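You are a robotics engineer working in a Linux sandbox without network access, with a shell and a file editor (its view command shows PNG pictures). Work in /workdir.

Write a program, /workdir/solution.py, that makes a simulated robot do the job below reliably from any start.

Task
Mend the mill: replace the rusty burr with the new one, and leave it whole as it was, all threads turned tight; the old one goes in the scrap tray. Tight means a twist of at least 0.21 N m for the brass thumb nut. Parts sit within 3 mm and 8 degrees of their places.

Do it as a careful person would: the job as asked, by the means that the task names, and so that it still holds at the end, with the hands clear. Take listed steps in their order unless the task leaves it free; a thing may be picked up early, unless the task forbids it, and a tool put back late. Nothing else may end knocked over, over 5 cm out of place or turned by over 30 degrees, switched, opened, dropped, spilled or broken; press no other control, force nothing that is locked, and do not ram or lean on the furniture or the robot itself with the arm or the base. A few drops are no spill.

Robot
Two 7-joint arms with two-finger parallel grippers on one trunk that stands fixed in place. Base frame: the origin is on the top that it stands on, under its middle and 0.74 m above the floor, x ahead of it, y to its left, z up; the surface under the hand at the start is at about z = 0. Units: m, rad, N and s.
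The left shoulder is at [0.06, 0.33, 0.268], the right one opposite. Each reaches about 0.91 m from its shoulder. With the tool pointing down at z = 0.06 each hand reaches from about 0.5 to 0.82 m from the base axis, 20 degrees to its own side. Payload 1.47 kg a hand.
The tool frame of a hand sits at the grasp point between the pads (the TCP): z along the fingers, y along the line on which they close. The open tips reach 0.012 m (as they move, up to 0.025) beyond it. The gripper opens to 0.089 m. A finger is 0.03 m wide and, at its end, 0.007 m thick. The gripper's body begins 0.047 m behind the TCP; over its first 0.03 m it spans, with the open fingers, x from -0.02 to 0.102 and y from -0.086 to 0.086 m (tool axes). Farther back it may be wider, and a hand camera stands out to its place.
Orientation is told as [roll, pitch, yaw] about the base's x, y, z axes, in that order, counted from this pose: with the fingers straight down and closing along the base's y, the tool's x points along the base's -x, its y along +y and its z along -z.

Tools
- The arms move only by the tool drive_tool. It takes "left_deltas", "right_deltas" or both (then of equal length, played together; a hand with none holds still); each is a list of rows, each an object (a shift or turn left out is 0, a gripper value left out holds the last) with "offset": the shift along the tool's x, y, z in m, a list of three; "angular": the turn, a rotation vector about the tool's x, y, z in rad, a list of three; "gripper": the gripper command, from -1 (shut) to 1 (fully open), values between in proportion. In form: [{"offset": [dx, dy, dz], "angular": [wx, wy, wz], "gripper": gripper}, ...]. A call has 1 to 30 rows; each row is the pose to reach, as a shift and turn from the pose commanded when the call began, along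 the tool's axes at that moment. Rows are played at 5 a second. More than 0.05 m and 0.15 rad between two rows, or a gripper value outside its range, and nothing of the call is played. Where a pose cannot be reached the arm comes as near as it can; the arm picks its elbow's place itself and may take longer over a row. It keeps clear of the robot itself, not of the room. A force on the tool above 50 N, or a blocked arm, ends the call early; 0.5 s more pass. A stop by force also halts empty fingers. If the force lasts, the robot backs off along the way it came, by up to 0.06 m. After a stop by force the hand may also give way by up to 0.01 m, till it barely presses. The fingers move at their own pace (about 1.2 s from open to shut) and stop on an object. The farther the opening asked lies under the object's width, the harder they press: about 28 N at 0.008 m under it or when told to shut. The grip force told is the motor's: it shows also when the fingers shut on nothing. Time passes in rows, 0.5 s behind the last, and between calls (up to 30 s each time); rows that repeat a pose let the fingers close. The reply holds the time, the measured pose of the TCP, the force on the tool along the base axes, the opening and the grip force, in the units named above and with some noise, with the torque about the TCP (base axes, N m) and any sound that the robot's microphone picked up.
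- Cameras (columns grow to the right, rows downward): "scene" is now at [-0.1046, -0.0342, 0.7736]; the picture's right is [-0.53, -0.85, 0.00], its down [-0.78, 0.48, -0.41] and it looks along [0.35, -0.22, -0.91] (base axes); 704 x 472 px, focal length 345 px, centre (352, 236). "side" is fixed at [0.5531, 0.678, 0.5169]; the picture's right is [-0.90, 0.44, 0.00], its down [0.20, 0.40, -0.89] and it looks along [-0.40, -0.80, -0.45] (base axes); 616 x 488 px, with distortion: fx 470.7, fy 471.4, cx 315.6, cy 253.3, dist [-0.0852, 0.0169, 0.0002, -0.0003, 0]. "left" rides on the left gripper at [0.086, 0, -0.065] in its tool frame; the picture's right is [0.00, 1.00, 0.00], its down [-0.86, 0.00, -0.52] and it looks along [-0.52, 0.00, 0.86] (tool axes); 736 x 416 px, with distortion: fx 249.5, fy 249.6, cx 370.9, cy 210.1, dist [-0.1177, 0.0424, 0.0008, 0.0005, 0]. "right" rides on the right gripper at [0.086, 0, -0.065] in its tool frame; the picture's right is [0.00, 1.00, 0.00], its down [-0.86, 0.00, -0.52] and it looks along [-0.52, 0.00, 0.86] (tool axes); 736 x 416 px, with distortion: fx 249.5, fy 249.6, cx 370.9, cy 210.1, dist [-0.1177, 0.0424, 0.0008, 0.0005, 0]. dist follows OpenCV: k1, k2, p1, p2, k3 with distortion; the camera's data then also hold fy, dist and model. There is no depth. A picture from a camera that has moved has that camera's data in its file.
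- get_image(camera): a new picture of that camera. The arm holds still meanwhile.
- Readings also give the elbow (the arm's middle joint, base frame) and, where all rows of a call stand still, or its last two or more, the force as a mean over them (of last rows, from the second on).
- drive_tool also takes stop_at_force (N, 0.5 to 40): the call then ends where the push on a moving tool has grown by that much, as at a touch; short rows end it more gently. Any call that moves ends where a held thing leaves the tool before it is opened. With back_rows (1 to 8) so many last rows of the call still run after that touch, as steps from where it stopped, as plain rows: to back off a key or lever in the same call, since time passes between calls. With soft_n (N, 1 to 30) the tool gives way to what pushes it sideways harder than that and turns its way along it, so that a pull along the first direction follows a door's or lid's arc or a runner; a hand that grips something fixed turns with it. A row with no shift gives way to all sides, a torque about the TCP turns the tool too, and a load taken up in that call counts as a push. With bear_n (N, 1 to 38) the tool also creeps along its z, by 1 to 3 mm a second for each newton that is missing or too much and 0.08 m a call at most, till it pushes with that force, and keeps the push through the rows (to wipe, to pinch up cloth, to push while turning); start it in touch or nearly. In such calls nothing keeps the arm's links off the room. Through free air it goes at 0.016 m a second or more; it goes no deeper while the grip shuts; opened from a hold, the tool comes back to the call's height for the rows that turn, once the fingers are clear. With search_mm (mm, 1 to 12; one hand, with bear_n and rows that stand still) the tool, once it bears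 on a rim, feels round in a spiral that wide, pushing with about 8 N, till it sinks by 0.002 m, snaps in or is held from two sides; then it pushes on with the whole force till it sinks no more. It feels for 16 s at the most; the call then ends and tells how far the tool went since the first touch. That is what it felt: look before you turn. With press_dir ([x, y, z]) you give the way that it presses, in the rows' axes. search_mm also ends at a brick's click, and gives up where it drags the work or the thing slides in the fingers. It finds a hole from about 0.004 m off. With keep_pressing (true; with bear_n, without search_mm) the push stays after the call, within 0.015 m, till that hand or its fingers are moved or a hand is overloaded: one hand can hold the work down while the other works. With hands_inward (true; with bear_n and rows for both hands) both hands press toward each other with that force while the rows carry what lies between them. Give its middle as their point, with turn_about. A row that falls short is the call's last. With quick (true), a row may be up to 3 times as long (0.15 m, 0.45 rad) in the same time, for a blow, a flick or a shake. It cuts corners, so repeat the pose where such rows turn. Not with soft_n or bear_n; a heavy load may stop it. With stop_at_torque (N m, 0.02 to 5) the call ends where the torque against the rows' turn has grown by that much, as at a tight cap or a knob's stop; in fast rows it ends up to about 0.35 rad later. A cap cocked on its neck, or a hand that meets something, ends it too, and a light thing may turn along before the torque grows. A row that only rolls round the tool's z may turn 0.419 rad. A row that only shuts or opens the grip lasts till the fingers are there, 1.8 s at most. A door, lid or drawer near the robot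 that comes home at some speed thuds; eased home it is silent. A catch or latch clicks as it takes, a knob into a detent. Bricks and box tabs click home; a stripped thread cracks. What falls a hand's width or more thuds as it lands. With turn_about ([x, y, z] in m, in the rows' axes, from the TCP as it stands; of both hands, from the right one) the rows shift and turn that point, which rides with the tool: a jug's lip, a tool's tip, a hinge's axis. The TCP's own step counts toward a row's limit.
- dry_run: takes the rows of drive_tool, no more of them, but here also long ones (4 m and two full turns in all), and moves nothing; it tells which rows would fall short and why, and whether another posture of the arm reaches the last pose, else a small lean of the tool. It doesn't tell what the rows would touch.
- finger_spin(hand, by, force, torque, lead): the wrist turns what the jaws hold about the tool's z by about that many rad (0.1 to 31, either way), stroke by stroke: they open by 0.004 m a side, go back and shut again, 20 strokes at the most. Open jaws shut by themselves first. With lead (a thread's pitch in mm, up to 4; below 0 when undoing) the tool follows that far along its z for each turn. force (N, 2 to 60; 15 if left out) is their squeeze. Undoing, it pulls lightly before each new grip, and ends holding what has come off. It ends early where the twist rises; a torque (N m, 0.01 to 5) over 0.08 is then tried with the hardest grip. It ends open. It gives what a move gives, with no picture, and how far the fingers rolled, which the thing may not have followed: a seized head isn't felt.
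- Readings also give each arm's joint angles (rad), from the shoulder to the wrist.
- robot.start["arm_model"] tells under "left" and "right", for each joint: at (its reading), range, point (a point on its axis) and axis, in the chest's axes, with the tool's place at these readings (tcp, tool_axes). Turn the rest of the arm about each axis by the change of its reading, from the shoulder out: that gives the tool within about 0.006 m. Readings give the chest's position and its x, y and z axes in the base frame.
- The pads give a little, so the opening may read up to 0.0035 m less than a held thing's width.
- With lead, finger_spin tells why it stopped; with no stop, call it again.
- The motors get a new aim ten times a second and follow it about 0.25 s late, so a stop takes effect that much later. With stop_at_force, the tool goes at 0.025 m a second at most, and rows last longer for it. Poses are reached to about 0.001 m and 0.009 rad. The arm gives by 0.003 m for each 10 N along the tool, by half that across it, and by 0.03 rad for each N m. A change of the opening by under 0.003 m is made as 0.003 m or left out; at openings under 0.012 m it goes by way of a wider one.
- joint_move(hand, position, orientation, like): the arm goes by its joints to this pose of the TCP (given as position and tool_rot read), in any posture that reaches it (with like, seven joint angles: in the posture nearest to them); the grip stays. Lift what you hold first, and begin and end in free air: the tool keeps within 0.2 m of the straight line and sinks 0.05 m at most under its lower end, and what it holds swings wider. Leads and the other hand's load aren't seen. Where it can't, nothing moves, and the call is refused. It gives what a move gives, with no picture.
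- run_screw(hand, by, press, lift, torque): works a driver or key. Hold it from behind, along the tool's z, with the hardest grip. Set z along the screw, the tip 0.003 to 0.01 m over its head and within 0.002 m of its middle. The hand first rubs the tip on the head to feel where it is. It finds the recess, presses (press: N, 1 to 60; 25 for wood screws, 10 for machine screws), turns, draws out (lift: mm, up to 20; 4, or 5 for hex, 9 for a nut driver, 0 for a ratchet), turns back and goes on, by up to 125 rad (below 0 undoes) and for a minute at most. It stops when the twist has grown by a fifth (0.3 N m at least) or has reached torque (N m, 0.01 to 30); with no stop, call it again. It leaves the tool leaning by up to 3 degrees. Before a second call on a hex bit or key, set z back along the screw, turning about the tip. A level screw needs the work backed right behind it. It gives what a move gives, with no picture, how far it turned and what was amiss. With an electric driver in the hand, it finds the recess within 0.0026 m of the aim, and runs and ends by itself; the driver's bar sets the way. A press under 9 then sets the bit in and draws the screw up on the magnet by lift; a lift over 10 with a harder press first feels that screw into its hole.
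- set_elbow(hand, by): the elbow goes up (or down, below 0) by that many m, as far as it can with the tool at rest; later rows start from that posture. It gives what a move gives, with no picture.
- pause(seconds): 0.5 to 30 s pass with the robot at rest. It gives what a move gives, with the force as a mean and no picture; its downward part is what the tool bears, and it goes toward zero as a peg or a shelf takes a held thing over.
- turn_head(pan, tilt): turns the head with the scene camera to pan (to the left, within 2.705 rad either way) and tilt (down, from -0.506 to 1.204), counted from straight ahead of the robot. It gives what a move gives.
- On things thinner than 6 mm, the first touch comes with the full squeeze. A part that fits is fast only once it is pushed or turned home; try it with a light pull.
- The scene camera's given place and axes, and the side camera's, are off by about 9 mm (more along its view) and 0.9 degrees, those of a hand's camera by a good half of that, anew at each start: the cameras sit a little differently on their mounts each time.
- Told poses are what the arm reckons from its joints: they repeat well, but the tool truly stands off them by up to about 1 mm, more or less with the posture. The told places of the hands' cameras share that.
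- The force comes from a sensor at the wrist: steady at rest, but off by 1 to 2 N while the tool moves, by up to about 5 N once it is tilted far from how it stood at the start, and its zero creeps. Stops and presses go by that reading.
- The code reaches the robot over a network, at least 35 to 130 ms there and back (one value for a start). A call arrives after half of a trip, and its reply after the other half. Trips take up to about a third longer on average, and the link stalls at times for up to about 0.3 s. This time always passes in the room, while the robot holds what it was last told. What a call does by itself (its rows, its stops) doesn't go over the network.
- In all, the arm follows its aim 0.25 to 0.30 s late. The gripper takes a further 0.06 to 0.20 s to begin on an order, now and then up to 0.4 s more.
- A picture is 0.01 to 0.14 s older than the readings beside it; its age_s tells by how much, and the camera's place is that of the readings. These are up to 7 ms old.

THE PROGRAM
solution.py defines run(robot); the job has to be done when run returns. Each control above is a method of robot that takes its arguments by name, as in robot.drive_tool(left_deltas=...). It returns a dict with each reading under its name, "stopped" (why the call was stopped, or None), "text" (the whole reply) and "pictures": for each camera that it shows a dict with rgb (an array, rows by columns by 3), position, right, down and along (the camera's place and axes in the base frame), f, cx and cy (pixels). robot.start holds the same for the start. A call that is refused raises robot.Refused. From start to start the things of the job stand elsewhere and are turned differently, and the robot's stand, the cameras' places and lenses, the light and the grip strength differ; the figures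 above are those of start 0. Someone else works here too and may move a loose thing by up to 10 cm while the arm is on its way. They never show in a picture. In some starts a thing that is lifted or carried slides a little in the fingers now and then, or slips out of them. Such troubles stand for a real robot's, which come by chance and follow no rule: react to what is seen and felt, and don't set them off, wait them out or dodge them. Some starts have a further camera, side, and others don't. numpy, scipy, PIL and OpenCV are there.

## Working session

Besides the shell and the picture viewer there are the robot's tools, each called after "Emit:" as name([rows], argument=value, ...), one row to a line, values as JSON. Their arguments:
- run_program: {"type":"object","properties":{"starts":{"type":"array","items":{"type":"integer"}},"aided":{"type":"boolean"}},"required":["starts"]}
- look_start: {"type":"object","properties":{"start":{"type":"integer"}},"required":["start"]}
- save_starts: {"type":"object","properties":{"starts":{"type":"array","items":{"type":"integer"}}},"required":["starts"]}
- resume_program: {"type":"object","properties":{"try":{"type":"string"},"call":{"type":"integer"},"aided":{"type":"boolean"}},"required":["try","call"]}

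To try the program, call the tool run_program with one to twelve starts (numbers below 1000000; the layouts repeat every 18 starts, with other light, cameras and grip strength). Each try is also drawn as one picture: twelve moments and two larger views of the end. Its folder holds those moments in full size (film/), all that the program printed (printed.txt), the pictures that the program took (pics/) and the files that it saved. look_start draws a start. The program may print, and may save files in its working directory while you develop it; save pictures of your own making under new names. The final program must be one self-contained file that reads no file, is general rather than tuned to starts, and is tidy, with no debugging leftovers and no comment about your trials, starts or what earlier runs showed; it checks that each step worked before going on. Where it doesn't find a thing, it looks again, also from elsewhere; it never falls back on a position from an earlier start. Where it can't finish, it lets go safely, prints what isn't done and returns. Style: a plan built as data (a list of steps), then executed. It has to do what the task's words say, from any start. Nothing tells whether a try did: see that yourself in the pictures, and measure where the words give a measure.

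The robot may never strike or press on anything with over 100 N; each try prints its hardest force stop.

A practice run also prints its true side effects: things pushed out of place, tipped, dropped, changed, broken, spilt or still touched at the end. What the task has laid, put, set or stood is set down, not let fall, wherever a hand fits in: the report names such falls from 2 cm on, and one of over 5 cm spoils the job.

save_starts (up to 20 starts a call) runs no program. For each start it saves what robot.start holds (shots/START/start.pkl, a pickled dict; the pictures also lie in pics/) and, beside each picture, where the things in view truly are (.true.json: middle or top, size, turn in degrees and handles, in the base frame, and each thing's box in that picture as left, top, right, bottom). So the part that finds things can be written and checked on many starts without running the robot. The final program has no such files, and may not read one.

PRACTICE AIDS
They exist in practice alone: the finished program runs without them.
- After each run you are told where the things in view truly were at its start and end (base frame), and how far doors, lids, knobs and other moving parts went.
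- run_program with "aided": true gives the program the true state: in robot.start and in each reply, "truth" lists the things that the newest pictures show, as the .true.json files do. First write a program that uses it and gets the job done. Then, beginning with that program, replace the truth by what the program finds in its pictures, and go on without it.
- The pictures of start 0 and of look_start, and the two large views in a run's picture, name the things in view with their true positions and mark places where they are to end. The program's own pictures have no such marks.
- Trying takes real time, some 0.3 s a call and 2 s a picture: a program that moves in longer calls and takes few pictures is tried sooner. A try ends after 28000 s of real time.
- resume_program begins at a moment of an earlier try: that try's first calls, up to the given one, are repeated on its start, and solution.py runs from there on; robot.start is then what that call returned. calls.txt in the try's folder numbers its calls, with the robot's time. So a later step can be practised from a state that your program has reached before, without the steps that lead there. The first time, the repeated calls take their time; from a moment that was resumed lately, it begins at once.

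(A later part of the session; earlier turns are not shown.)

```bash
cd /workdir; cat src/f_job.py; cat dev/hooks.py
```

```text
# ------------------------------------------------------------------ the job

SURVEY = [(0.40, -0.25, -0.2), (0.36, -0.5, 0.0), (0.36, 0.05, -0.6)]      # x, y and twist of the survey's views
WIDER_SURVEY = [(0.25, 0.16, 1.0), (0.52, -0.2, 2.4), (0.5, -0.5, -2.0), (0.2, -0.55, -0.8)]
SURVEY_HEIGHT = 0.38
SEEN, SURE = 0.3, 0.5   # how well a fit has to be borne out: where the thing is expected, and anywhere
STROKE = 5.4            # how far the wrist turns the nut at a time
TIGHT = 0.33            # N m


class Job:
    def __init__(self, robot):
        self.robot, self.arm, self.camera, self.scene = robot, Arm(robot, "right"), Camera(), Scene()
        self.lost = {}          # where each missing thing was last known to be

    # ---- moving

    def route(self, goal):
        """The lowest arc to the goal that is clear of everything."""
        for height in np.arange(0.1, 0.34, 0.02):
            arc = self.arm.arc(goal, height)
            if all(self.scene.is_clear(pose, self.arm.opening) for pose in arc[::2] + arc[-1:]):
                break
        return arc

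    def go(self, goal):
        self.arm.travel(self.route(goal), goal)

    def first_in_reach(self, tools):
        """The index of the first of these tool poses that the arm can get to."""
        for k, tool in enumerate(tools[:40]):
            way = approach(tool)
            arc = self.arm.arc(way[0], 0.24)
            if self.arm.reaches(arc[::3] + arc[-1:] + way):
                return k
        self.straighten()
        raise Setback("the arm cannot get there")

    def straighten(self):
        radius, azimuth, *_ = to_polar(self.arm.tool)
        goal = from_polar(np.clip(radius, 0.32, 0.55), azimuth, 0.33, 0.0)
        self.go(goal)
        self.arm.straighten(goal)

    # ---- seeing

    def view(self):
        picture = self.robot.get_image(camera="right")["pictures"]["right"]
        return View(self.camera, picture, self.arm.tool, self.arm.opening)

    def views_from(self, tools):
        views = []
        for tool in tools:
            arc = self.route(tool)
            if self.arm.reaches(arc):
                self.arm.travel(arc, tool)
                views.append(self.view())
        return views

    def sweep(self, places):
        return self.views_from([plumb(x, y, SURVEY_HEIGHT, twist) for x, y, twist in places])

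    def look_round(self, point):
        """Views of a point from three sides, from as low as is safe."""
        radius, azimuth = gap(point, SHOULDER), bearing(point - SHOULDER)
        twists = (-0.8, 0, 0.8) if radius < 0.27 else (-1.6, 0, 1.6)
        for height in np.arange(point[2] + 0.11, 0.36, 0.02):
            tools = [from_polar(np.clip(radius, 0.25, 0.64), azimuth, height, twist) for twist in twists]
            if all(self.scene.is_clear(tool, self.arm.opening) for tool in tools):
                break
        return self.views_from(tools if self.arm.twist < 0 else tools[::-1])

    def candidates(self, thing, views):
        """Places where the views suggest that the thing may be."""
        scene, (_, middle, radius) = self.scene, thing.mark
        places = table_places(0.016 if thing.grips else middle[2], 0.005)
        places = places[scene.table.room(places) > -0.03 - radius]
        if thing.grips:
            steps = np.arange(-18, 19) * 0.005
            places = np.vstack([places, grid(steps, steps, np.arange(0.095, 0.19, 0.01)) + scene.where[MILL].p])
        for shape, pose in scene.bodies(thing):
            places = places[shape.distance(pose.to_local(places)) > 0.004]
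        return sightings(views, thing, places, scene.bodies(thing), 4)

    def identify(self, thing, views):
        """Checks the candidates in the views, from close by if need be; returns the thing's pose or None."""
        others = self.scene.bodies(thing)
        for place in self.candidates(thing, views):
            nearest = sorted(views, key=lambda view: np.linalg.norm(view.eye.p - place))[:4]
            pose, credit = recognise(nearest, thing, place, others)
            if credit < SURE:
                close = self.look_round(place)
                pose, credit = recognise(close, thing, place, others) if close else (None, 0)
            if credit > SEEN + 0.05:
                return pose
        return None

    def search(self, thing, near=None, views=()):
        """Looks for a thing: in the given views, round where it was last, then all over the table."""
        rounds = [lambda: views, lambda: self.look_round(near) if near is not None else (),
                  lambda: self.sweep(SURVEY), lambda: self.sweep(WIDER_SURVEY)]
        for look in rounds:
            if (seen := look()) and (pose := self.identify(thing, seen)):
                return pose
        raise Setback(f"the {thing.name} is not to be seen")

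    def find(self, thing):
        if thing not in self.scene.where:
            self.scene.where[thing] = self.search(thing, self.lost.get(thing))
        return self.scene.where[thing]

    def confirm(self, thing, view=None):
        """Measures a thing anew where it should be; if it is not there, forgets it."""
        scene, view = self.scene, view or self.view()
        pose, others = scene.where[thing], scene.bodies(thing)
        others += scene.held.body(view.tool @ scene.in_hand) if scene.held else []
        if thing.grips and scene.on_spindle(thing):
            found, credit = track([view], thing, pose, ON_SPINDLE, others, pose.R)
        else:
            found, credit = track([view], thing, pose, ON_TABLE, others)
        if credit < (SEEN if pose.p[2] < 0.05 else SEEN / 2):
            if thing is not MILL:
                self.lost[thing] = scene.where.pop(thing).p
            raise Setback(f"the {thing.name} is not where it was")
        if thing is MILL:
            scene.move_mill(found)
        else:
            scene.where[thing] = found
        return scene.where[thing]

    def check_hold(self, view):
        """Measures how the part sits in the fingers; tells whether that worked."""
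        scene = self.scene
        pose, credit = track([view], scene.held, view.tool @ scene.in_hand, IN_HAND, (), view.tool.R)
        if credit > SEEN:
            scene.in_hand = view.tool.inverse() @ pose
        return credit > SEEN

    # ---- handling

    def grasp(self, thing, goal=None):
        """Closes the fingers on a thing, following it by sight on the way down."""
        scene, arm = self.scene, self.arm
        planned = self.find(thing)
        grasps = scene.grasps(thing, goal)
        tool, grip = grasps[self.first_in_reach([tool for tool, _ in grasps])]
        arm.set_jaws(grip.width + JAW_PLAY)
        self.go(approach(tool)[0])
        for stage in (1, 2, 2):
            pose = self.confirm(thing)
            tool = tool.shifted(pose.to_world(grip.middle) - planned.to_world(grip.middle))
            if grip.across:
                tool = tool.turned(wrap(pose.yaw - planned.yaw) * UP, pose.to_world(grip.middle))
            planned = pose
            if arm.touch(approach(tool)[stage], 6, 0.005) and apart(arm.tool, tool)[0] > 0.005:
                self.lost[thing] = scene.where.pop(thing).p
                raise Setback(f"the fingers met something on the way to the {thing.name}")
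        arm.set_jaws(0)
        if not -0.004 < arm.opening - grip.width < 0.003:
            self.lost[thing] = scene.where.pop(thing).p
            raise Setback(f"the fingers did not close on the {thing.name} as they should")

    def pick(self, thing, goal=None):
        scene, arm = self.scene, self.arm
        self.grasp(thing, goal)
        in_hand, start = arm.tool.inverse() @ scene.where[thing], arm.aim
        rise = SPINDLE_TOP + 0.01 - scene.where[thing].p[2] if scene.on_spindle(thing) else 0.04
        if thing is NUT and scene.on_spindle(NUT):
            self.undo_thread()
            start = arm.aim
        del scene.where[thing]
        scene.held, scene.in_hand, arm.hold = thing, in_hand, arm.opening
        if arm.touch(start.raised(rise), 12, 0.005):
            raise Setback(f"the {thing.name} is caught")
        if start.R[2, 2] > -0.99:
            arm.line(arm.aim.advanced(-0.08))

    def release(self):
        """Opens the fingers and draws the hand back."""
        scene, arm = self.scene, self.arm
        scene.where[scene.held], scene.held = arm.tool @ scene.in_hand, None
        arm.set_jaws(arm.opening + JAW_PLAY)
        arm.follow([pose for a, b in itertools.pairwise(approach(arm.aim)[::-1]) for pose in straight(a, b, 0.02)])

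    def set_down(self, spots):
        """Sets the held thing down, upright if it can be, and sees where it has come to rest."""
        scene, arm, thing = self.scene, self.arm, self.scene.held
        self.check_hold(self.view())
        tools = scene.placings(spots, arm.opening)
        tool = tools[self.first_in_reach(tools)]
        self.go(approach(tool)[0])
        arm.line(tool.raised(0.03))
        if not arm.touch(tool.raised(-0.015), 3):
            raise Setback(f"the {thing.name} did not touch down")
        self.release()
        pose, floor = scene.where[thing], spots[0][2]
        if pose.tilt < 0.6:
            scene.where[thing] = pose.turned(between(pose.R[:, 2], UP)).at_height(floor)
        try:
            self.confirm(thing)
        except Setback:
            self.find(thing)
        if tool.R[2, 2] > -0.95:
            self.straighten()

    def take_upright(self, thing, goal=None):
        """Gets a thing into the hand so that it hangs upright from a plumb tool, by its first grip."""
        scene = self.scene
        for _ in range(5):
            if not scene.held:
                self.pick(thing, goal)
            pivot = scene.in_hand.to_world(thing.pivot)
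            if math.pi - scene.in_hand.tilt < UPRIGHT and math.hypot(*pivot[:2]) < 0.01 and pivot[2] < 0.027:
                return
            self.set_down(scene.free_spots(self.arm.tool.p))
        raise Setback(f"the {thing.name} will not stand upright")

    # ---- the thread

    def regrip(self, twist, height):
        """Takes the nut anew, with the wrist wound to this twist."""
        arm, (x, y, _) = self.arm, self.scene.where[MILL].p
        arm.set_jaws(0.04)
        arm.roll(twist - arm.twist)
        arm.line(plumb(x, y, height, arm.twist))
        arm.set_jaws(0)
        if abs(arm.opening - NUT.grips[0].width) > 0.003:
            self.lost[NUT] = self.scene.where.pop(NUT).p
            raise Setback("the thumb nut is not between the fingers")

    def is_caught(self):
        """Whether the thread holds the nut against a light pull."""
        start = self.arm.aim
        caught = self.arm.touch(start.raised(0.005), 4, 0.002)
        if caught:
            self.arm.line(start)
        return caught

    def undo_thread(self):
        arm, rise, height = self.arm, PITCH * STROKE / (2 * math.pi), self.arm.aim.p[2]
        for stroke in range(14):
            if not self.is_caught():
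                return
            self.regrip(-STROKE / 2, height + stroke * rise)
            slowly = 0 if stroke else 0.2
            if slowly:
                arm.roll(slowly, 0.02)
            arm.roll(STROKE - slowly, rise=rise)
        raise Setback("the thumb nut does not come off")

    # ---- the steps of the plan

    def park_left_arm(self):
        left = Arm(self.robot, "left")
        radius, azimuth, _, twist, *_ = to_polar(left.tool, left.shoulder)
        goal = from_polar(0.3, 0.62, 0.44, twist, shoulder=left.shoulder)
        left.travel(left.arc(goal, 0.44), goal)

    def survey(self):
        """Finds the mill, sets the camera's mount right on it, and finds the tray and the new burr."""
        self.scene = scene = Scene()
        arm = self.arm
        arm.line(arm.aim.at_height(max(arm.aim.p[2], SURVEY_HEIGHT)))
        arm.straighten(plumb(*SURVEY[0][:2], SURVEY_HEIGHT, SURVEY[0][2]))
        views = self.sweep(SURVEY + (WIDER_SURVEY if self.camera.mount else []))
        mill = spot_mill(views)
        if mill is None:
            raise Setback("the mill is not to be seen")
        arm.set_jaws(0.05)
        for height, twist in ((0.31, 2.0), (0.24, 0.0), (0.205, -2.0)):
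            goal = plumb(*mill.p[:2], height, twist)
            arm.travel(arm.arc(goal, height), goal)
            views.append(self.view())
            mill = centre_on_nut(views, mill)
            if views[-1].patch("brass", mill.to_world((SEAT[NUT] + 0.011) * UP), 0.016) is None:
                raise Setback("the thumb nut is not to be seen")
        mill, quality = fit(views, whole_mill(mill), mill, ON_TABLE, (), (10, 8, 6, 4, 3, 3, 2, 1.5), calibrate=True)
        if quality < 0.45:
            raise Setback("the mill is not seen clearly")
        scene.where = {MILL: mill} | {part: mill.raised(SEAT[part]) for part in (OLD_BURR, CRANK, NUT)}
        scene.table = Table(views, scene.bodies())
        for thing in (TRAY, NEW_BURR):
            scene.where[thing] = self.search(thing, views=views)
        scene.table = Table(views, scene.bodies())

    def lay_aside(self, thing):
        scene = self.scene
        if not scene.held:
            self.find(thing)
            if scene.on_table(thing):
                return
            self.pick(thing)
        self.set_down(scene.free_spots(self.arm.tool.p))
        if not scene.on_table(thing):
            raise Setback(f"the {thing.name} is not on the table")

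    def scrap(self, thing):
        scene = self.scene
        self.take_upright(thing)
        self.go(plumb(*self.find(TRAY).p[:2], 0.18, 0.0))
        self.set_down([self.confirm(TRAY).p + TRAY_FLOOR * UP])
        if not scene.in_tray(thing):
            raise Setback(f"the {thing.name} is not in the tray")

    def hover(self, thing, goals):
        """Carries the part to just above the spindle, lined up with the handiest of its poses on the mill."""
        scene, arm = self.scene, self.arm
        above = SPINDLE_TOP + 0.012
        goal = min(goals, key=lambda goal: strain(scene.where[MILL] @ goal @ scene.in_hand.inverse()))
        self.go(scene.where[MILL] @ goal.at_height(above) @ scene.in_hand.inverse())
        view = self.view()
        if not self.check_hold(view):
            self.set_down(scene.free_spots(arm.tool.p))
            raise Setback(f"the {thing.name} does not sit well in the fingers")
        tool = self.confirm(MILL, view) @ goal @ scene.in_hand.inverse()
        arm.line(tool.raised(above - goal.p[2]))
        return tool

    def lower(self, tool, tolerance):
        """Lowers the part till it bears; feels for the hole if it stays too high. Tells whether it is down."""
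        arm = self.arm
        for feel in (True, True, False):
            arm.touch(Pose(np.append(arm.aim.p[:2], tool.p[2] - 0.005), arm.aim.R), 4)
            if arm.tool.p[2] < tool.p[2] + tolerance:
                return True
            if feel:
                arm.drive([{}] * 3, bear_n=5, search_mm=3)
        return False

    def seat_burr(self, burr):
        scene = self.scene
        self.take_upright(burr)
        tool = self.hover(burr, [standing(0, 0, SEAT[burr], k * burr.period) for k in range(6)])
        if not self.lower(tool, 0.004):
            raise Setback(f"the {burr.name} does not go down the spindle")
        self.release()
        self.arm.line(self.arm.aim.at_height(0.2))
        self.check_seat(burr)

    def seat_crank(self):
        scene, arm = self.scene, self.arm
        self.take_upright(CRANK, scene.where[MILL].raised(SEAT[CRANK]))
        offset = wrap(scene.where[NEW_BURR].yaw - scene.where[MILL].yaw, NEW_BURR.period)
        tool = self.hover(CRANK, [standing(0, 0, SEAT[CRANK], offset)])
        if not self.lower(tool, 0.004):
            raise Setback("the crank does not go onto the burr")
        if abs(offset) > 0.02:
            arm.follow(straight(arm.aim, arm.aim.turned(-offset * UP, scene.where[MILL].p), angle_step=0.03), stop_at_torque=0.3)
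        self.release()
        self.check_seat(CRANK)

    def check_seat(self, part):
        pose = self.confirm(part)
        if not self.scene.on_spindle(part) or abs(pose.p[2] - SEAT[part]) > 0.003:
            raise Setback(f"the {part.name} is not in its place")

    def screw_on(self):
        """Starts the nut on the thread and runs it down till it meets the crank."""
        scene, arm = self.scene, self.arm
        self.take_upright(NUT)
        mill = scene.where[MILL]
        wound = (mill.inverse() @ plumb(*mill.p, STROKE / 2) @ scene.in_hand).yaw
        tool = self.hover(NUT, [standing(0, 0, SPINDLE_TOP, wound)])
        if not self.lower(tool, 0.002):
            raise Setback("the thumb nut does not go onto the spindle")
        arm.drive([{}] * 5, bear_n=3)
        axis = scene.where[MILL].p
        for _ in range(2):
            arm.follow([arm.aim.turned(-k * STROKE / 40 * UP, axis) for k in range(1, 21)], bear_n=3)
        if not self.is_caught():
            raise Setback("the thread does not take the thumb nut")
        scene.where[NUT], scene.held = arm.tool @ scene.in_hand, None
        drop, height = PITCH * STROKE / (2 * math.pi), scene.where[NUT].p[2] + 0.027
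        for stroke in range(10):
            self.regrip(STROKE / 2, max(height - stroke * drop, SEAT[NUT] + 0.027))
            if arm.roll(-STROKE, 0.4 if stroke < 4 else 0.12, -drop, stop_at_torque=0.1):
                break
        arm.set_jaws(0.05)
        arm.line(arm.aim.at_height(0.21))
        scene.where[NUT] = scene.where[MILL].raised(SEAT[NUT])
        self.check_seat(NUT)

    def tighten(self):
        """Twists the nut till it bears the torque without turning on."""
        arm = self.arm
        self.grasp(NUT)
        for _ in range(8):
            self.regrip(1.0, SEAT[NUT] + 0.027)
            if arm.roll(-0.6, 0.02, stop_at_torque=TIGHT) and arm.twist > 0.85:
                break
        else:
            raise Setback("the thumb nut does not get tight")
        arm.set_jaws(0.05)
        arm.line(arm.aim.at_height(0.22))

    def withdraw(self):
        self.go(plumb(*self.arm.tool.p[:2], SURVEY_HEIGHT, 0.0))

    # ---- when things go wrong

    def recover(self):
        """Finds out whether the part is still in the hand, and gets the hand clear."""
        scene, arm = self.scene, self.arm
        if scene.held:
            arm.set_jaws(0)
            arm.hold = arm.opening if arm.opening > 0.005 else None
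            if not arm.hold:
                self.lost[scene.held], scene.held = arm.tool.p * (1, 1, 0), None
        if not scene.held:
            arm.set_jaws(max(arm.opening + JAW_PLAY, 0.05))
        if not scene.is_clear(arm.tool, arm.opening):
            arm.touch(arm.aim.raised(0.04), 15, 0.005)

    def attempt(self, action, *things):
        """Carries out a step, taking it up again after each setback; tells whether it is done."""
        for number in range(8):
            try:
                if number:
                    self.recover()
                action(self, *things)
                return True
            except (Setback, self.robot.Refused) as setback:
                print(f"setback: {setback}")
        return False

    def let_go(self):
        if self.scene.held:
            self.attempt(Job.lay_aside, self.scene.held)
        self.attempt(Job.withdraw)


PLAN = [
    ("move the left arm out of the way", Job.park_left_arm),
    ("find the mill, the scrap tray and the new burr", Job.survey),
    ("unscrew the thumb nut and lay it aside", Job.lay_aside, NUT),
    ("lift the crank off and lay it aside", Job.lay_aside, CRANK),
    ("put the rusty burr in the scrap tray", Job.scrap, OLD_BURR),
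    ("put the new burr on the spindle", Job.seat_burr, NEW_BURR),
    ("put the crank back on", Job.seat_crank),
    ("screw the thumb nut back on", Job.screw_on),
    ("tighten the thumb nut", Job.tighten),
    ("take the hand away", Job.withdraw),
]


def run(robot):
    job = Job(robot)
    for number, (_, action, *things) in enumerate(PLAN):
        if not job.attempt(action, *things):
            job.let_go()
            print("Not done: " + "; ".join(step[0] for step in PLAN[number:]))
            return
    print("The mill is mended.")


# ================= development hooks (not part of the final program) =================
import pickle, sys, time, traceback
LOG = open('log.txt', 'w'); TRUTH = {}; STATE = dict(n=0, clock=0.0, last=None, fresh={}); _print = print
TN = {NUT: 'brass thumb nut', CRANK: 'mill crank', OLD_BURR: 'rusty burr', NEW_BURR: 'new burr', MILL: 'coffee mill', TRAY: 'scrap tray'}
MID = {NUT: (0, 0, 0.0085), CRANK: (0.038, 0, 0.021), OLD_BURR: (0, 0, 0.0285), NEW_BURR: (0, 0, 0.0285), MILL: (0, 0, 0.083), TRAY: (0, 0, 0.0125)}
def log(*a): _print(f"[{STATE['clock']:.0f}]", *a, file=LOG, flush=True)
def print(*a): log('!!', *a); _print(f"[{STATE['clock']:.0f}]", str(a[0])[:90])
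def fm(v, k=1, n=0): return '(' + ','.join(f'{x * k:.{n}f}' for x in v) + ')'
def says(th, ps):
    t = STATE['fresh'].get(TN[th]); s = f'{th.name} {fm(ps.p, 1000)} y{math.degrees(ps.yaw):.0f} t{math.degrees(ps.tilt):.0f}'
    if t: s += ' err' + fm(np.r_[(ps.to_world(MID[th]) - t['centre']) * 1000, math.degrees(wrap(ps.yaw - math.radians(t['yaw']), th.period)) if th.period else 0, math.degrees(ps.tilt) - t['tilt']], 1, 1)
    return s
class Spy:
    def __init__(s, robot): s.r = robot; s.start = robot.start; s.Refused = robot.Refused; STATE['last'] = robot.start; s.calls = 0
    def __getattr__(s, name):
        def call(**kw):
            s.calls += 1
            r = getattr(s.r, name)(**kw)
            if name == 'get_image':
                STATE['n'] += 1; STATE['fresh'] = {t['name']: t for t in r.get('truth') or []}; tag = sys._getframe(2).f_code.co_name
                pickle.dump(dict(pic=r['pictures']['right'], last={k: v for k, v in STATE['last'].items() if k != 'pictures'}, truth=r.get('truth')), open(f"x_{STATE['n']:03d}_{tag}.pkl", 'wb'))
                log(f"  #{s.calls} pic {STATE['n']} {tag}")
            elif name == 'dry_run':
                if 'every row' not in r['text']: log(f'  #{s.calls} dry', r['text'][:170].replace('\n', ' '))
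            else:
                STATE['last'] = r; STATE['clock'] = r['clock']; rows = kw.get('right_deltas') or []
                f = sys._getframe(1)
                while f.f_code.co_name in ('drive', 'follow'): f = f.f_back
                c = to_polar(Pose(r['right_position'], Rotation.from_euler('xyz', r['right_tool_rot']).as_matrix() @ FINGERS_DOWN))
                log(f"  #{s.calls} {f.f_code.co_name}/{len(rows)} p{fm(r['right_position'], 1000, 1)} tw{c[3]:.2f} ln{fm(c[4:], 1, 2)} F{fm(r['right_force'], 1, 1)} Tz{r['right_torque'][2]} w{r['right_width'] * 1000:.1f} q3={r['right_joint angles'][2]:.1f}", str(r['stopped'] or '').replace('stopped in row', 'S').replace(' (right hand)', '')[:60])
            return r
        return call
def spied(name):
    f = globals()[name]
    def g(views, thing, *a, **k):
        t0 = time.process_time(); pose, credit = f(views, thing, *a, **k); log(f'    {name}', says(thing, pose), f'credit {credit:.2f} {time.process_time() - t0:.1f}s'); return pose, credit
    globals()[name] = g
spied('track'); spied('recognise')
_attempt = Job.attempt
def attempt(self, action, *things):
    log('==', action.__name__, *[t.name for t in things]); ok = _attempt(self, action, *things)
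    if action is Job.survey and ok: log('   ', says(MILL, self.scene.where[MILL]), fm(self.camera.mount.p, 1000, 1))
    pickle.dump(dict(mount=self.camera.mount and (self.camera.mount.p, self.camera.mount.R), table=self.camera.table, where={t.name: (p.p, p.R) for t, p in self.scene.where.items()}, rooms=self.scene.table and self.scene.table.rooms), open(f"state_{action.__name__}.pkl", 'wb'))
    return ok
Job.attempt = attempt
_run = run
def run(robot):
    try: _run(Spy(robot))
    except Exception: log(traceback.format_exc()); _print('EXC', traceback.format_exc()[-300:])
    _print(f"t={STATE['clock']:.0f} pics={STATE['n']} cpu={time.process_time():.0f}")
```

```bash
cd /workdir; wc runs/013_start15/log.txt; awk '{t=$1; gsub(/[\[\]]/,"",t); if (t+0>=255 && t+0<=560) print}' runs/013_start15/log.txt | cut -c1-170 | head -230
```

```text
  617  6281 53563 runs/013_start15/log.txt
[256]   #146 touch/16 p(291.7,-189.2,64.4) tw-0.00 ln(0.01,-0.01) F(-0.4,0.3,-1.9) Tz0.01 w22.1 q3=0.0 S 12: the force on the tool changed by as much as was asked;
[257]   #147 set_jaws/1 p(291.8,-189.1,64.4) tw-0.00 ln(0.01,-0.01) F(-0.3,0.2,-0.2) Tz0.01 w40.0 q3=0.0 
[259]   #148 release/6 p(291.6,-190.1,184.2) tw0.01 ln(0.01,-0.01) F(-0.1,0.3,0.2) Tz0.01 w40.0 q3=0.0 
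[259]   #149 pic 25 confirm
[259]     track rusty burr (293,-188,4) y-128 t0 err(0.8,-0.3,-0.5,-2.1,0.0) credit 0.44 0.1s
[259] == seat_burr new burr
[261]   #151 set_jaws/1 p(290.7,-190.6,184.0) tw0.01 ln(0.01,-0.01) F(-0.6,0.3,0.2) Tz0.0 w40.0 q3=0.0 
[265]   #152 travel/12 p(391.7,186.2,174.6) tw-0.01 ln(-0.01,0.01) F(-0.2,0.3,-0.1) Tz0.01 w40.0 q3=0.3 
[265]   #153 pic 26 confirm
[265]     track new burr (394,186,-0) y11 t1 err(-0.1,0.0,-0.9,1.1,0.9) credit 0.60 0.1s
[269]   #154 touch/16 p(393.0,185.4,95.2) tw-0.01 ln(0.00,-0.00) F(0.0,0.0,-0.2) Tz0.02 w40.0 q3=0.2 
[269]   #155 pic 27 confirm
[269]     track new burr (394,186,-0) y12 t1 err(-0.7,-0.4,-0.9,1.7,0.9) credit 0.55 0.2s
[272]   #156 touch/8 p(393.2,185.2,55.2) tw-0.01 ln(0.00,-0.00) F(-0.4,-0.3,-0.1) Tz0.01 w40.0 q3=0.2 
[272]   #157 pic 28 confirm
[272]     track new burr (394,186,-0) y9 t1 err(-0.7,-0.1,-0.9,-0.7,0.9) credit 0.48 0.1s
[273]   #158 touch/1 p(393.2,185.7,55.9) tw-0.01 ln(0.00,-0.00) F(-0.5,-0.4,-0.1) Tz0.01 w40.0 q3=0.2 
[274]   #159 set_jaws/1 p(394.1,186.5,55.8) tw-0.01 ln(0.00,-0.00) F(-0.1,-0.1,0.2) Tz0.02 w23.2 q3=0.2 
[277]   #160 touch/8 p(393.5,186.4,95.9) tw-0.01 ln(0.00,-0.00) F(-0.1,-0.1,-2.1) Tz0.02 w23.2 q3=0.3 
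[279]   #161 line/5 p(392.8,186.4,260.7) tw-0.01 ln(0.00,-0.00) F(-0.5,-0.1,0.4) Tz0.01 w0.0 q3=0.3 S 5: the held thing left the tool; the commanded pose is now
[279] !! setback: the part slipped in the fingers
[279]   #162 set_jaws/1 p(392.8,186.4,260.6) tw-0.01 ln(0.00,-0.00) F(-0.5,-0.1,0.1) Tz0.01 w0.0 q3=0.3 S 1: the held thing left the tool; the commanded pose is now
[279] !! setback: stopped in row 1 (right hand): the held thing left the tool; the commanded pose is now the measured one
[280]   #163 set_jaws/1 p(392.8,186.4,260.5) tw-0.01 ln(0.00,-0.00) F(-0.3,0.0,0.1) Tz0.01 w0.0 q3=0.3 
[282]   #164 set_jaws/1 p(392.8,186.4,260.5) tw-0.01 ln(0.00,-0.00) F(-0.5,0.0,0.0) Tz0.02 w49.9 q3=0.3 
[285]   #166 travel/13 p(392.0,186.0,109.7) tw-1.60 ln(0.00,-0.00) F(-0.4,0.4,-0.1) Tz0.01 w49.9 q3=0.0 
[285]   #167 pic 29 views_from
[289]   #169 travel/13 p(392.1,186.4,109.9) tw-0.00 ln(0.00,0.00) F(-0.4,0.1,0.0) Tz0.01 w49.9 q3=0.3 
[289]   #170 pic 30 views_from
[292]   #172 travel/13 p(392.2,186.3,109.4) tw1.60 ln(-0.01,-0.00) F(-0.3,0.1,-0.1) Tz0.01 w49.9 q3=0.6 
[292]   #173 pic 31 views_from
[292]     recognise new burr (500,397,27) y-44 t142 err(21.5,168.5,-9.6,-5.7,40.6) credit 0.14 4.4s
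[300]   #175 travel/1 p(384.6,220.7,125.9) tw1.60 ln(-0.00,-0.00) F(-0.7,0.0,0.1) Tz0.01 w49.9 q3=0.6 
[300]   #176 pic 32 views_from
[304]   #178 travel/13 p(384.6,221.7,125.3) tw-0.00 ln(0.00,0.00) F(-0.7,0.6,-0.4) Tz0.01 w49.9 q3=0.3 
[304]   #179 pic 33 views_from
[308]   #181 travel/13 p(386.2,220.7,126.2) tw-1.61 ln(0.00,0.00) F(-0.3,-0.1,-0.2) Tz0.01 w49.9 q3=0.0 
[308]   #182 pic 34 views_from
[308]     recognise new burr (465,393,29) y-123 t114 err(3.2,156.1,3.8,-25.3,12.8) credit 0.11 5.9s
[308]     recognise new burr (488,273,16) y-1 t97 err(-0.1,0.3,-1.4,-23.0,-4.0) credit 0.32 6.6s
[322]   #184 travel/2 p(440.0,184.6,126.0) tw-1.60 ln(0.00,0.00) F(-0.3,0.4,0.0) Tz0.02 w49.9 q3=-0.0 
[322]   #185 pic 35 views_from
[326]   #187 travel/13 p(439.7,185.0,126.0) tw0.00 ln(-0.00,-0.00) F(-0.5,0.3,0.1) Tz0.02 w49.9 q3=0.3 
[326]   #188 pic 36 views_from
[330]   #190 travel/13 p(439.8,184.5,125.6) tw1.60 ln(-0.00,-0.00) F(-0.1,0.3,0.0) Tz0.01 w49.9 q3=0.6 
[330]   #191 pic 37 views_from
[330]     recognise new burr (488,272,18) y-1 t99 err(0.4,0.4,-0.4,-22.9,-1.7) credit 0.43 7.5s
[330]   #192 dry right hand would fall short: row 11, 12, 13, 14, 15, 16, 17 (row 11: joint 7 at its end (1 is at the shoulder); short by 0.001 m and 0.855 rad; another p
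[330]   #193 dry right hand would fall short: row 11, 12, 13, 14, 15, 16, 17 (row 11: joint 7 at its end (1 is at the shoulder); short by 0.001 m and 0.82 rad; another po
[330]   #194 dry right hand would fall short: row 10, 11, 12, 13, 14, 15, 16 (row 10: joint 7 at its end (1 is at the shoulder); short by 0.001 m and 1.117 rad; another p
[330]   #195 dry right hand would fall short: row 10, 11, 12, 13, 14, 15, 16 (row 10: joint 7 at its end (1 is at the shoulder); short by 0.001 m and 1.117 rad; another p
[339]   #197 set_jaws/1 p(440.0,184.4,125.8) tw1.60 ln(-0.00,-0.00) F(-0.2,0.3,0.1) Tz0.01 w41.3 q3=0.6 
[343]   #198 travel/13 p(485.4,173.4,137.2) tw0.67 ln(0.37,-0.47) F(-1.0,1.5,1.3) Tz-0.06 w41.3 q3=0.7 
[343]   #199 pic 38 confirm
[343]     track new burr (488,272,18) y-1 t99 err(0.1,-0.1,-0.4,-22.7,-1.7) credit 0.52 0.1s
[347]   #200 touch/16 p(486.2,219.7,72.4) tw0.64 ln(0.36,-0.49) F(-1.1,1.7,1.1) Tz-0.06 w41.3 q3=0.6 
[347]   #201 pic 39 confirm
[347]     track new burr (488,272,18) y-1 t99 err(0.0,-0.0,-0.4,-22.7,-1.7) credit 0.42 0.2s
[350]   #202 touch/9 p(487.0,218.7,31.7) tw0.63 ln(0.35,-0.48) F(-0.9,1.6,1.1) Tz-0.05 w41.3 q3=0.6 
[350]   #203 pic 40 confirm
[350]     track new burr (491,277,18) y-3 t99 err(1.4,5.0,-0.4,-25.4,-1.7) credit 0.23 0.2s
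[350] !! setback: the new burr is not where it was
[352]   #204 set_jaws/1 p(486.9,218.7,31.8) tw0.63 ln(0.35,-0.49) F(-1.1,1.5,1.1) Tz-0.06 w59.2 q3=0.6 
[354]   #205 touch/8 p(486.3,218.3,71.3) tw0.63 ln(0.35,-0.49) F(-1.1,1.6,1.1) Tz-0.07 w59.2 q3=0.6 
[355]   #207 line/1 p(486.7,219.3,100.4) tw0.63 ln(0.35,-0.48) F(-1.5,1.5,1.2) Tz-0.1 w59.2 q3=0.6 
[359]   #208 travel/13 p(431.1,191.8,128.2) tw1.60 ln(-0.00,0.00) F(-0.2,0.3,-0.1) Tz0.02 w59.2 q3=0.5 
[359]   #209 pic 41 views_from
[362]   #211 travel/13 p(430.6,192.1,128.7) tw-0.00 ln(0.00,0.00) F(-0.4,0.1,-0.2) Tz0.02 w59.2 q3=0.2 
[362]   #212 pic 42 views_from
[366]   #214 travel/13 p(431.0,192.0,129.0) tw-1.61 ln(0.00,-0.00) F(-0.1,0.0,0.3) Tz0.01 w59.2 q3=-0.0 
[366]   #215 pic 43 views_from
[366]     recognise new burr (488,273,19) y-1 t101 err(0.5,0.7,0.1,-23.2,-0.3) credit 0.43 6.5s
[376]   #217 travel/1 p(437.5,186.5,125.8) tw-1.60 ln(0.00,0.00) F(-0.5,0.2,0.3) Tz0.02 w59.2 q3=-0.0 
[376]   #218 pic 44 views_from
[379]   #220 travel/13 p(437.7,186.6,125.7) tw-0.00 ln(-0.00,-0.00) F(-0.2,0.3,0.3) Tz0.02 w59.2 q3=0.3 
[379]   #221 pic 45 views_from
[383]   #223 travel/13 p(437.4,186.6,126.0) tw1.60 ln(-0.00,-0.00) F(-0.3,0.1,0.1) Tz0.02 w59.2 q3=0.5 
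[383]   #224 pic 46 views_from
[383]     recognise new burr (488,272,19) y-1 t100 err(0.4,-0.0,-0.2,-23.0,-1.1) credit 0.44 7.6s
[383]   #225 dry right hand would fall short: row 11, 12, 13, 14, 15, 16, 17 (row 11: joint 7 at its end (1 is at the shoulder); short by 0.0 m and 0.855 rad; another pos
[383]   #226 dry right hand would fall short: row 11, 12, 13, 14, 15, 16, 17 (row 11: joint 7 at its end (1 is at the shoulder); short by 0.0 m and 0.82 rad; another post
[383]   #227 dry right hand would fall short: row 10, 11, 12, 13, 14, 15, 16 (row 10: joint 7 at its end (1 is at the shoulder); short by 0.001 m and 1.117 rad; another p
[383]   #228 dry right hand would fall short: row 10, 11, 12, 13, 14, 15, 16 (row 10: joint 7 at its end (1 is at the shoulder); short by 0.001 m and 1.117 rad; another p
[393]   #230 set_jaws/1 p(437.4,186.6,125.9) tw1.60 ln(-0.00,-0.00) F(-0.2,0.3,-0.3) Tz0.02 w41.3 q3=0.5 
[396]   #231 travel/13 p(485.5,173.8,138.0) tw0.67 ln(0.37,-0.47) F(-1.1,1.8,1.0) Tz-0.05 w41.3 q3=0.7 
[396]   #232 pic 47 confirm
[396]     track new burr (488,272,19) y-1 t100 err(0.5,0.2,-0.2,-23.2,-1.1) credit 0.48 0.1s
[401]   #233 touch/17 p(487.4,218.8,71.3) tw0.62 ln(0.35,-0.48) F(-0.9,1.4,1.3) Tz-0.04 w41.3 q3=0.6 
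[401]   #234 pic 48 confirm
[401]     track new burr (488,272,19) y-1 t100 err(0.4,-0.1,-0.2,-22.8,-1.1) credit 0.41 0.1s
[403]   #235 touch/8 p(485.7,219.2,32.0) tw0.63 ln(0.35,-0.49) F(-1.2,1.7,1.2) Tz-0.07 w41.3 q3=0.6 
[403]   #236 pic 49 confirm
[403]     track new burr (488,272,19) y-1 t100 err(0.4,0.4,-0.2,-23.3,-1.1) credit 0.40 0.1s
[404]   #237 touch/1 p(486.6,220.0,31.8) tw0.63 ln(0.35,-0.48) F(-1.4,1.7,1.2) Tz-0.09 w41.3 q3=0.6 
[406]   #238 set_jaws/1 p(487.7,219.6,32.0) tw0.63 ln(0.35,-0.48) F(-1.2,2.2,0.9) Tz-0.09 w22.1 q3=0.6 
[409]   #239 touch/9 p(486.9,219.6,71.7) tw0.63 ln(0.35,-0.48) F(-1.4,1.8,-0.7) Tz-0.09 w22.1 q3=0.6 
[410]   #240 line/3 p(486.0,174.3,138.5) tw0.67 ln(0.37,-0.47) F(-0.7,1.8,-0.8) Tz-0.04 w22.1 q3=0.7 
[410]   #241 pic 50 set_down
[410]     track new burr (487,227,127) y-0 t101 err(-0.5,0.1,1.3,-23.4,0.4) credit 0.58 0.1s
[415]   #243 travel/18 p(395.7,-320.7,155.9) tw1.26 ln(-0.78,0.24) F(0.6,-0.5,-2.8) Tz-0.08 w22.1 q3=0.2 
[416]   #244 line/3 p(384.1,-377.5,91.8) tw1.44 ln(-0.81,0.10) F(0.8,-0.3,-3.2) Tz-0.09 w22.1 q3=0.1 
[420]   #245 touch/16 p(384.5,-377.5,60.2) tw1.44 ln(-0.81,0.10) F(0.4,0.2,-0.9) Tz-0.07 w22.1 q3=0.1 S 13: the force on the tool changed by as much as was asked;
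[421]   #246 set_jaws/1 p(384.5,-377.5,60.1) tw1.44 ln(-0.81,0.10) F(0.6,-0.3,-1.1) Tz-0.06 w39.7 q3=0.1 
[423]   #247 release/6 p(398.6,-321.2,155.2) tw1.27 ln(-0.78,0.24) F(0.5,-0.9,-0.9) Tz-0.08 w39.7 q3=0.2 
[423]   #248 pic 51 confirm
[423]     track new burr (382,-388,0) y-23 t0 err(-0.5,0.1,-0.5,0.5,0.0) credit 0.61 0.1s
[427]   #249 travel/17 p(399.3,-321.3,330.4) tw0.00 ln(0.00,0.00) F(0.4,0.4,0.2) Tz0.01 w39.7 q3=-0.0 
[428]   #250 straighten/0 p(398.4,-321.1,330.4) tw0.00 ln(0.00,0.00) F(0.0,0.4,-0.1) Tz0.02 w39.7 q3=-0.0 
[430]   #252 set_jaws/1 p(398.4,-321.1,330.3) tw0.00 ln(0.00,0.00) F(0.1,0.4,-0.1) Tz0.02 w39.7 q3=-0.0 
[431]   #253 travel/5 p(381.9,-388.6,175.1) tw0.03 ln(0.00,0.00) F(-0.8,-0.1,0.0) Tz0.02 w39.7 q3=-0.1 
[431]   #254 pic 52 confirm
[431]     track new burr (382,-388,0) y-25 t0 err(-0.3,0.2,-0.5,-0.6,0.0) credit 0.65 0.1s
[436]   #255 touch/16 p(381.3,-388.2,96.6) tw0.03 ln(-0.00,-0.00) F(-0.4,0.3,0.2) Tz0.01 w39.7 q3=-0.1 
[436]   #256 pic 53 confirm
[436]     track new burr (382,-388,0) y-23 t0 err(-0.4,-0.1,-0.5,0.8,0.0) credit 0.64 0.2s
[438]   #257 touch/9 p(381.8,-388.3,57.1) tw0.03 ln(-0.00,-0.01) F(-0.2,0.2,0.3) Tz0.02 w39.7 q3=-0.1 
[438]   #258 pic 54 confirm
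[438]     track new burr (382,-388,0) y-24 t0 err(-0.4,0.2,-0.5,0.1,0.0) credit 0.50 0.2s
[440]   #259 touch/1 p(381.8,-388.4,56.0) tw0.04 ln(-0.00,-0.01) F(-0.1,0.1,0.1) Tz0.01 w39.7 q3=-0.1 
[441]   #260 set_jaws/1 p(381.6,-388.1,55.7) tw0.04 ln(-0.00,-0.00) F(0.1,0.3,0.4) Tz0.01 w23.2 q3=-0.1 
[443]   #261 touch/8 p(382.0,-388.0,95.9) tw0.04 ln(-0.00,-0.00) F(-0.1,0.4,-1.5) Tz0.02 w23.2 q3=-0.1 
[445]   #262 line/5 p(381.8,-387.6,251.5) tw0.04 ln(-0.00,-0.00) F(-0.6,0.2,0.3) Tz0.01 w0.0 q3=-0.1 S 5: the held thing left the tool; the commanded pose is now
[445] !! setback: the part slipped in the fingers
[446]   #263 set_jaws/1 p(381.9,-387.6,251.6) tw0.04 ln(-0.00,-0.00) F(-0.5,0.3,0.3) Tz0.02 w0.0 q3=-0.1 
[448]   #264 set_jaws/1 p(381.9,-387.6,251.5) tw0.04 ln(-0.00,-0.00) F(-0.6,0.2,0.2) Tz0.02 w49.9 q3=-0.1 
[451]   #266 travel/13 p(382.2,-387.6,109.9) tw1.60 ln(-0.00,0.00) F(-0.2,0.5,0.2) Tz0.02 w49.9 q3=-0.4 
[451]   #267 pic 55 views_from
[455]   #269 travel/13 p(382.0,-387.7,109.6) tw-0.00 ln(0.00,-0.00) F(0.0,0.3,0.0) Tz0.02 w49.9 q3=-0.2 
[455]   #270 pic 56 views_from
[458]   #272 travel/13 p(381.9,-387.7,110.0) tw-1.61 ln(0.00,-0.01) F(-0.1,0.0,0.2) Tz0.02 w49.9 q3=0.1 
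[458]   #273 pic 57 views_from
[458]     recognise new burr (338,-22,21) y106 t114 err(-166.1,446.2,-4.8,-13.3,13.3) credit 0.20 4.0s
[468]   #275 travel/12 p(316.6,-15.0,186.1) tw-1.60 ln(-0.00,0.00) F(0.0,-0.3,0.4) Tz0.02 w49.9 q3=0.6 
[468]   #276 pic 58 views_from
[472]   #278 travel/13 p(314.6,-14.9,185.9) tw-0.00 ln(0.01,-0.00) F(-0.3,-0.1,0.2) Tz0.02 w49.9 q3=0.4 
[472]   #279 pic 59 views_from
[476]   #281 travel/13 p(314.3,-15.3,185.9) tw1.60 ln(0.00,-0.00) F(-0.4,0.1,0.2) Tz0.02 w49.9 q3=0.3 
[476]   #282 pic 60 views_from
[476]     recognise new burr (318,10,28) y-127 t126 err(-182.7,459.0,-3.2,-6.3,25.2) credit 0.10 5.7s
[476]     recognise new burr (738,-254,25) y-5 t106 err(260.1,232.8,3.0,-3.8,4.9) credit 0.24 3.9s
[490]   #284 travel/14 p(692.2,-233.9,325.7) tw1.60 ln(0.00,0.00) F(-0.3,-0.3,-0.1) Tz0.02 w49.9 q3=-0.0 
[490]   #285 pic 61 views_from
[493]   #287 travel/13 p(688.6,-225.6,323.1) tw0.63 ln(-0.00,-0.04) F(-0.2,0.7,0.0) Tz0.02 w49.9 q3=-0.1 S 10: the force on the tool passed its limit at 71 N (the re
[493] !! setback: stopped in row 10 (right hand): the force on the tool passed its limit at 71 N (the readings are from after the stop); the commanded pose is now the mea
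[494]   #288 set_jaws/1 p(687.9,-226.5,323.3) tw0.62 ln(-0.00,-0.03) F(-0.3,0.0,0.0) Tz0.02 w68.0 q3=-0.1 
[498]   #290 travel/11 p(381.3,-386.9,111.6) tw1.59 ln(-0.00,0.00) F(-0.2,0.1,0.0) Tz0.02 w68.0 q3=-0.3 
[498]   #291 pic 62 views_from
[502]   #293 travel/13 p(381.5,-387.6,110.1) tw-0.00 ln(-0.00,0.00) F(-0.4,-0.1,0.2) Tz0.02 w68.0 q3=-0.0 
[502]   #294 pic 63 views_from
[505]   #296 travel/13 p(381.4,-388.1,109.3) tw-1.59 ln(0.00,0.00) F(0.0,0.4,0.3) Tz0.03 w68.0 q3=0.2 
[505]   #297 pic 64 views_from
[505]     recognise new burr (134,-347,8) y1 t38 err(-363.4,116.0,16.8,2.3,-63.4) credit 0.27 4.5s
[514]   #299 travel/5 p(295.3,-412.8,125.4) tw-0.80 ln(0.00,0.00) F(-0.3,0.4,0.4) Tz0.02 w68.0 q3=-0.0 
[514]   #300 pic 65 views_from
[516]   #302 travel/7 p(295.0,-413.9,126.1) tw0.01 ln(-0.00,-0.00) F(-0.4,-0.3,0.2) Tz0.02 w68.0 q3=-0.2 
[516]   #303 pic 66 views_from
[518]   #305 travel/7 p(295.6,-413.1,125.7) tw0.80 ln(0.00,-0.00) F(0.0,0.1,0.3) Tz0.02 w68.0 q3=-0.4 
[518]   #306 pic 67 views_from
[518]     recognise new burr (111,-355,9) y22 t58 err(-354.4,84.7,10.0,23.1,-43.0) credit 0.29 4.0s
[518]     recognise new burr (742,-263,22) y20 t97 err(252.9,222.4,4.1,21.3,-3.6) credit 0.20 2.9s
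[529]   #308 travel/14 p(691.8,-236.4,326.5) tw1.60 ln(0.00,-0.01) F(-23.9,-4.9,-2.6) Tz-0.18 w64.8 q3=-0.2 
[529]   #309 pic 68 views_from
[532]   #311 travel/13 p(692.7,-226.5,324.4) tw0.69 ln(-0.01,-0.03) F(-1.1,0.1,0.9) Tz0.01 w68.0 q3=-0.3 S 10: the force on the tool passed its limit at 73 N (the re
[532] !! setback: stopped in row 10 (right hand): the force on the tool passed its limit at 73 N (the readings are from after the stop); the commanded pose is now the mea
[533]   #312 set_jaws/1 p(691.7,-228.3,325.5) tw0.68 ln(-0.01,-0.03) F(-0.8,0.1,0.6) Tz0.08 w86.1 q3=-0.4 
[537]   #314 travel/11 p(381.4,-387.2,110.4) tw1.60 ln(-0.00,0.00) F(0.0,0.0,0.2) Tz0.02 w86.1 q3=-0.5 
[537]   #315 pic 69 views_from
[540]   #317 travel/13 p(381.6,-388.0,110.8) tw0.00 ln(0.00,0.01) F(-0.2,0.0,0.6) Tz0.02 w86.1 q3=-0.2 
[540]   #318 pic 70 views_from
[544]   #320 travel/13 p(381.5,-388.2,110.5) tw-1.59 ln(0.00,0.00) F(-0.1,0.2,0.0) Tz0.03 w86.1 q3=0.0 
[544]   #321 pic 71 views_from
[544]     recognise new burr (451,-460,13) y-123 t102 err(-1.1,2.4,-6.9,-2.0,1.3) credit 0.14 6.1s
[553]   #323 line/1 p(381.5,-387.8,121.2) tw-1.59 ln(0.00,0.00) F(-0.2,-0.1,0.1) Tz0.02 w86.1 q3=0.0 
[555]   #324 travel/4 p(454.4,-443.9,245.0) tw-1.60 ln(-0.00,0.01) F(-0.2,0.1,0.4) Tz0.03 w86.1 q3=-0.0 
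[555]   #325 pic 72 views_from
[559]   #327 travel/13 p(454.6,-445.0,246.4) tw-0.00 ln(-0.00,-0.00) F(-0.2,0.1,0.4) Tz0.02 w86.1 q3=-0.2 
[559]   #328 pic 73 views_from
```

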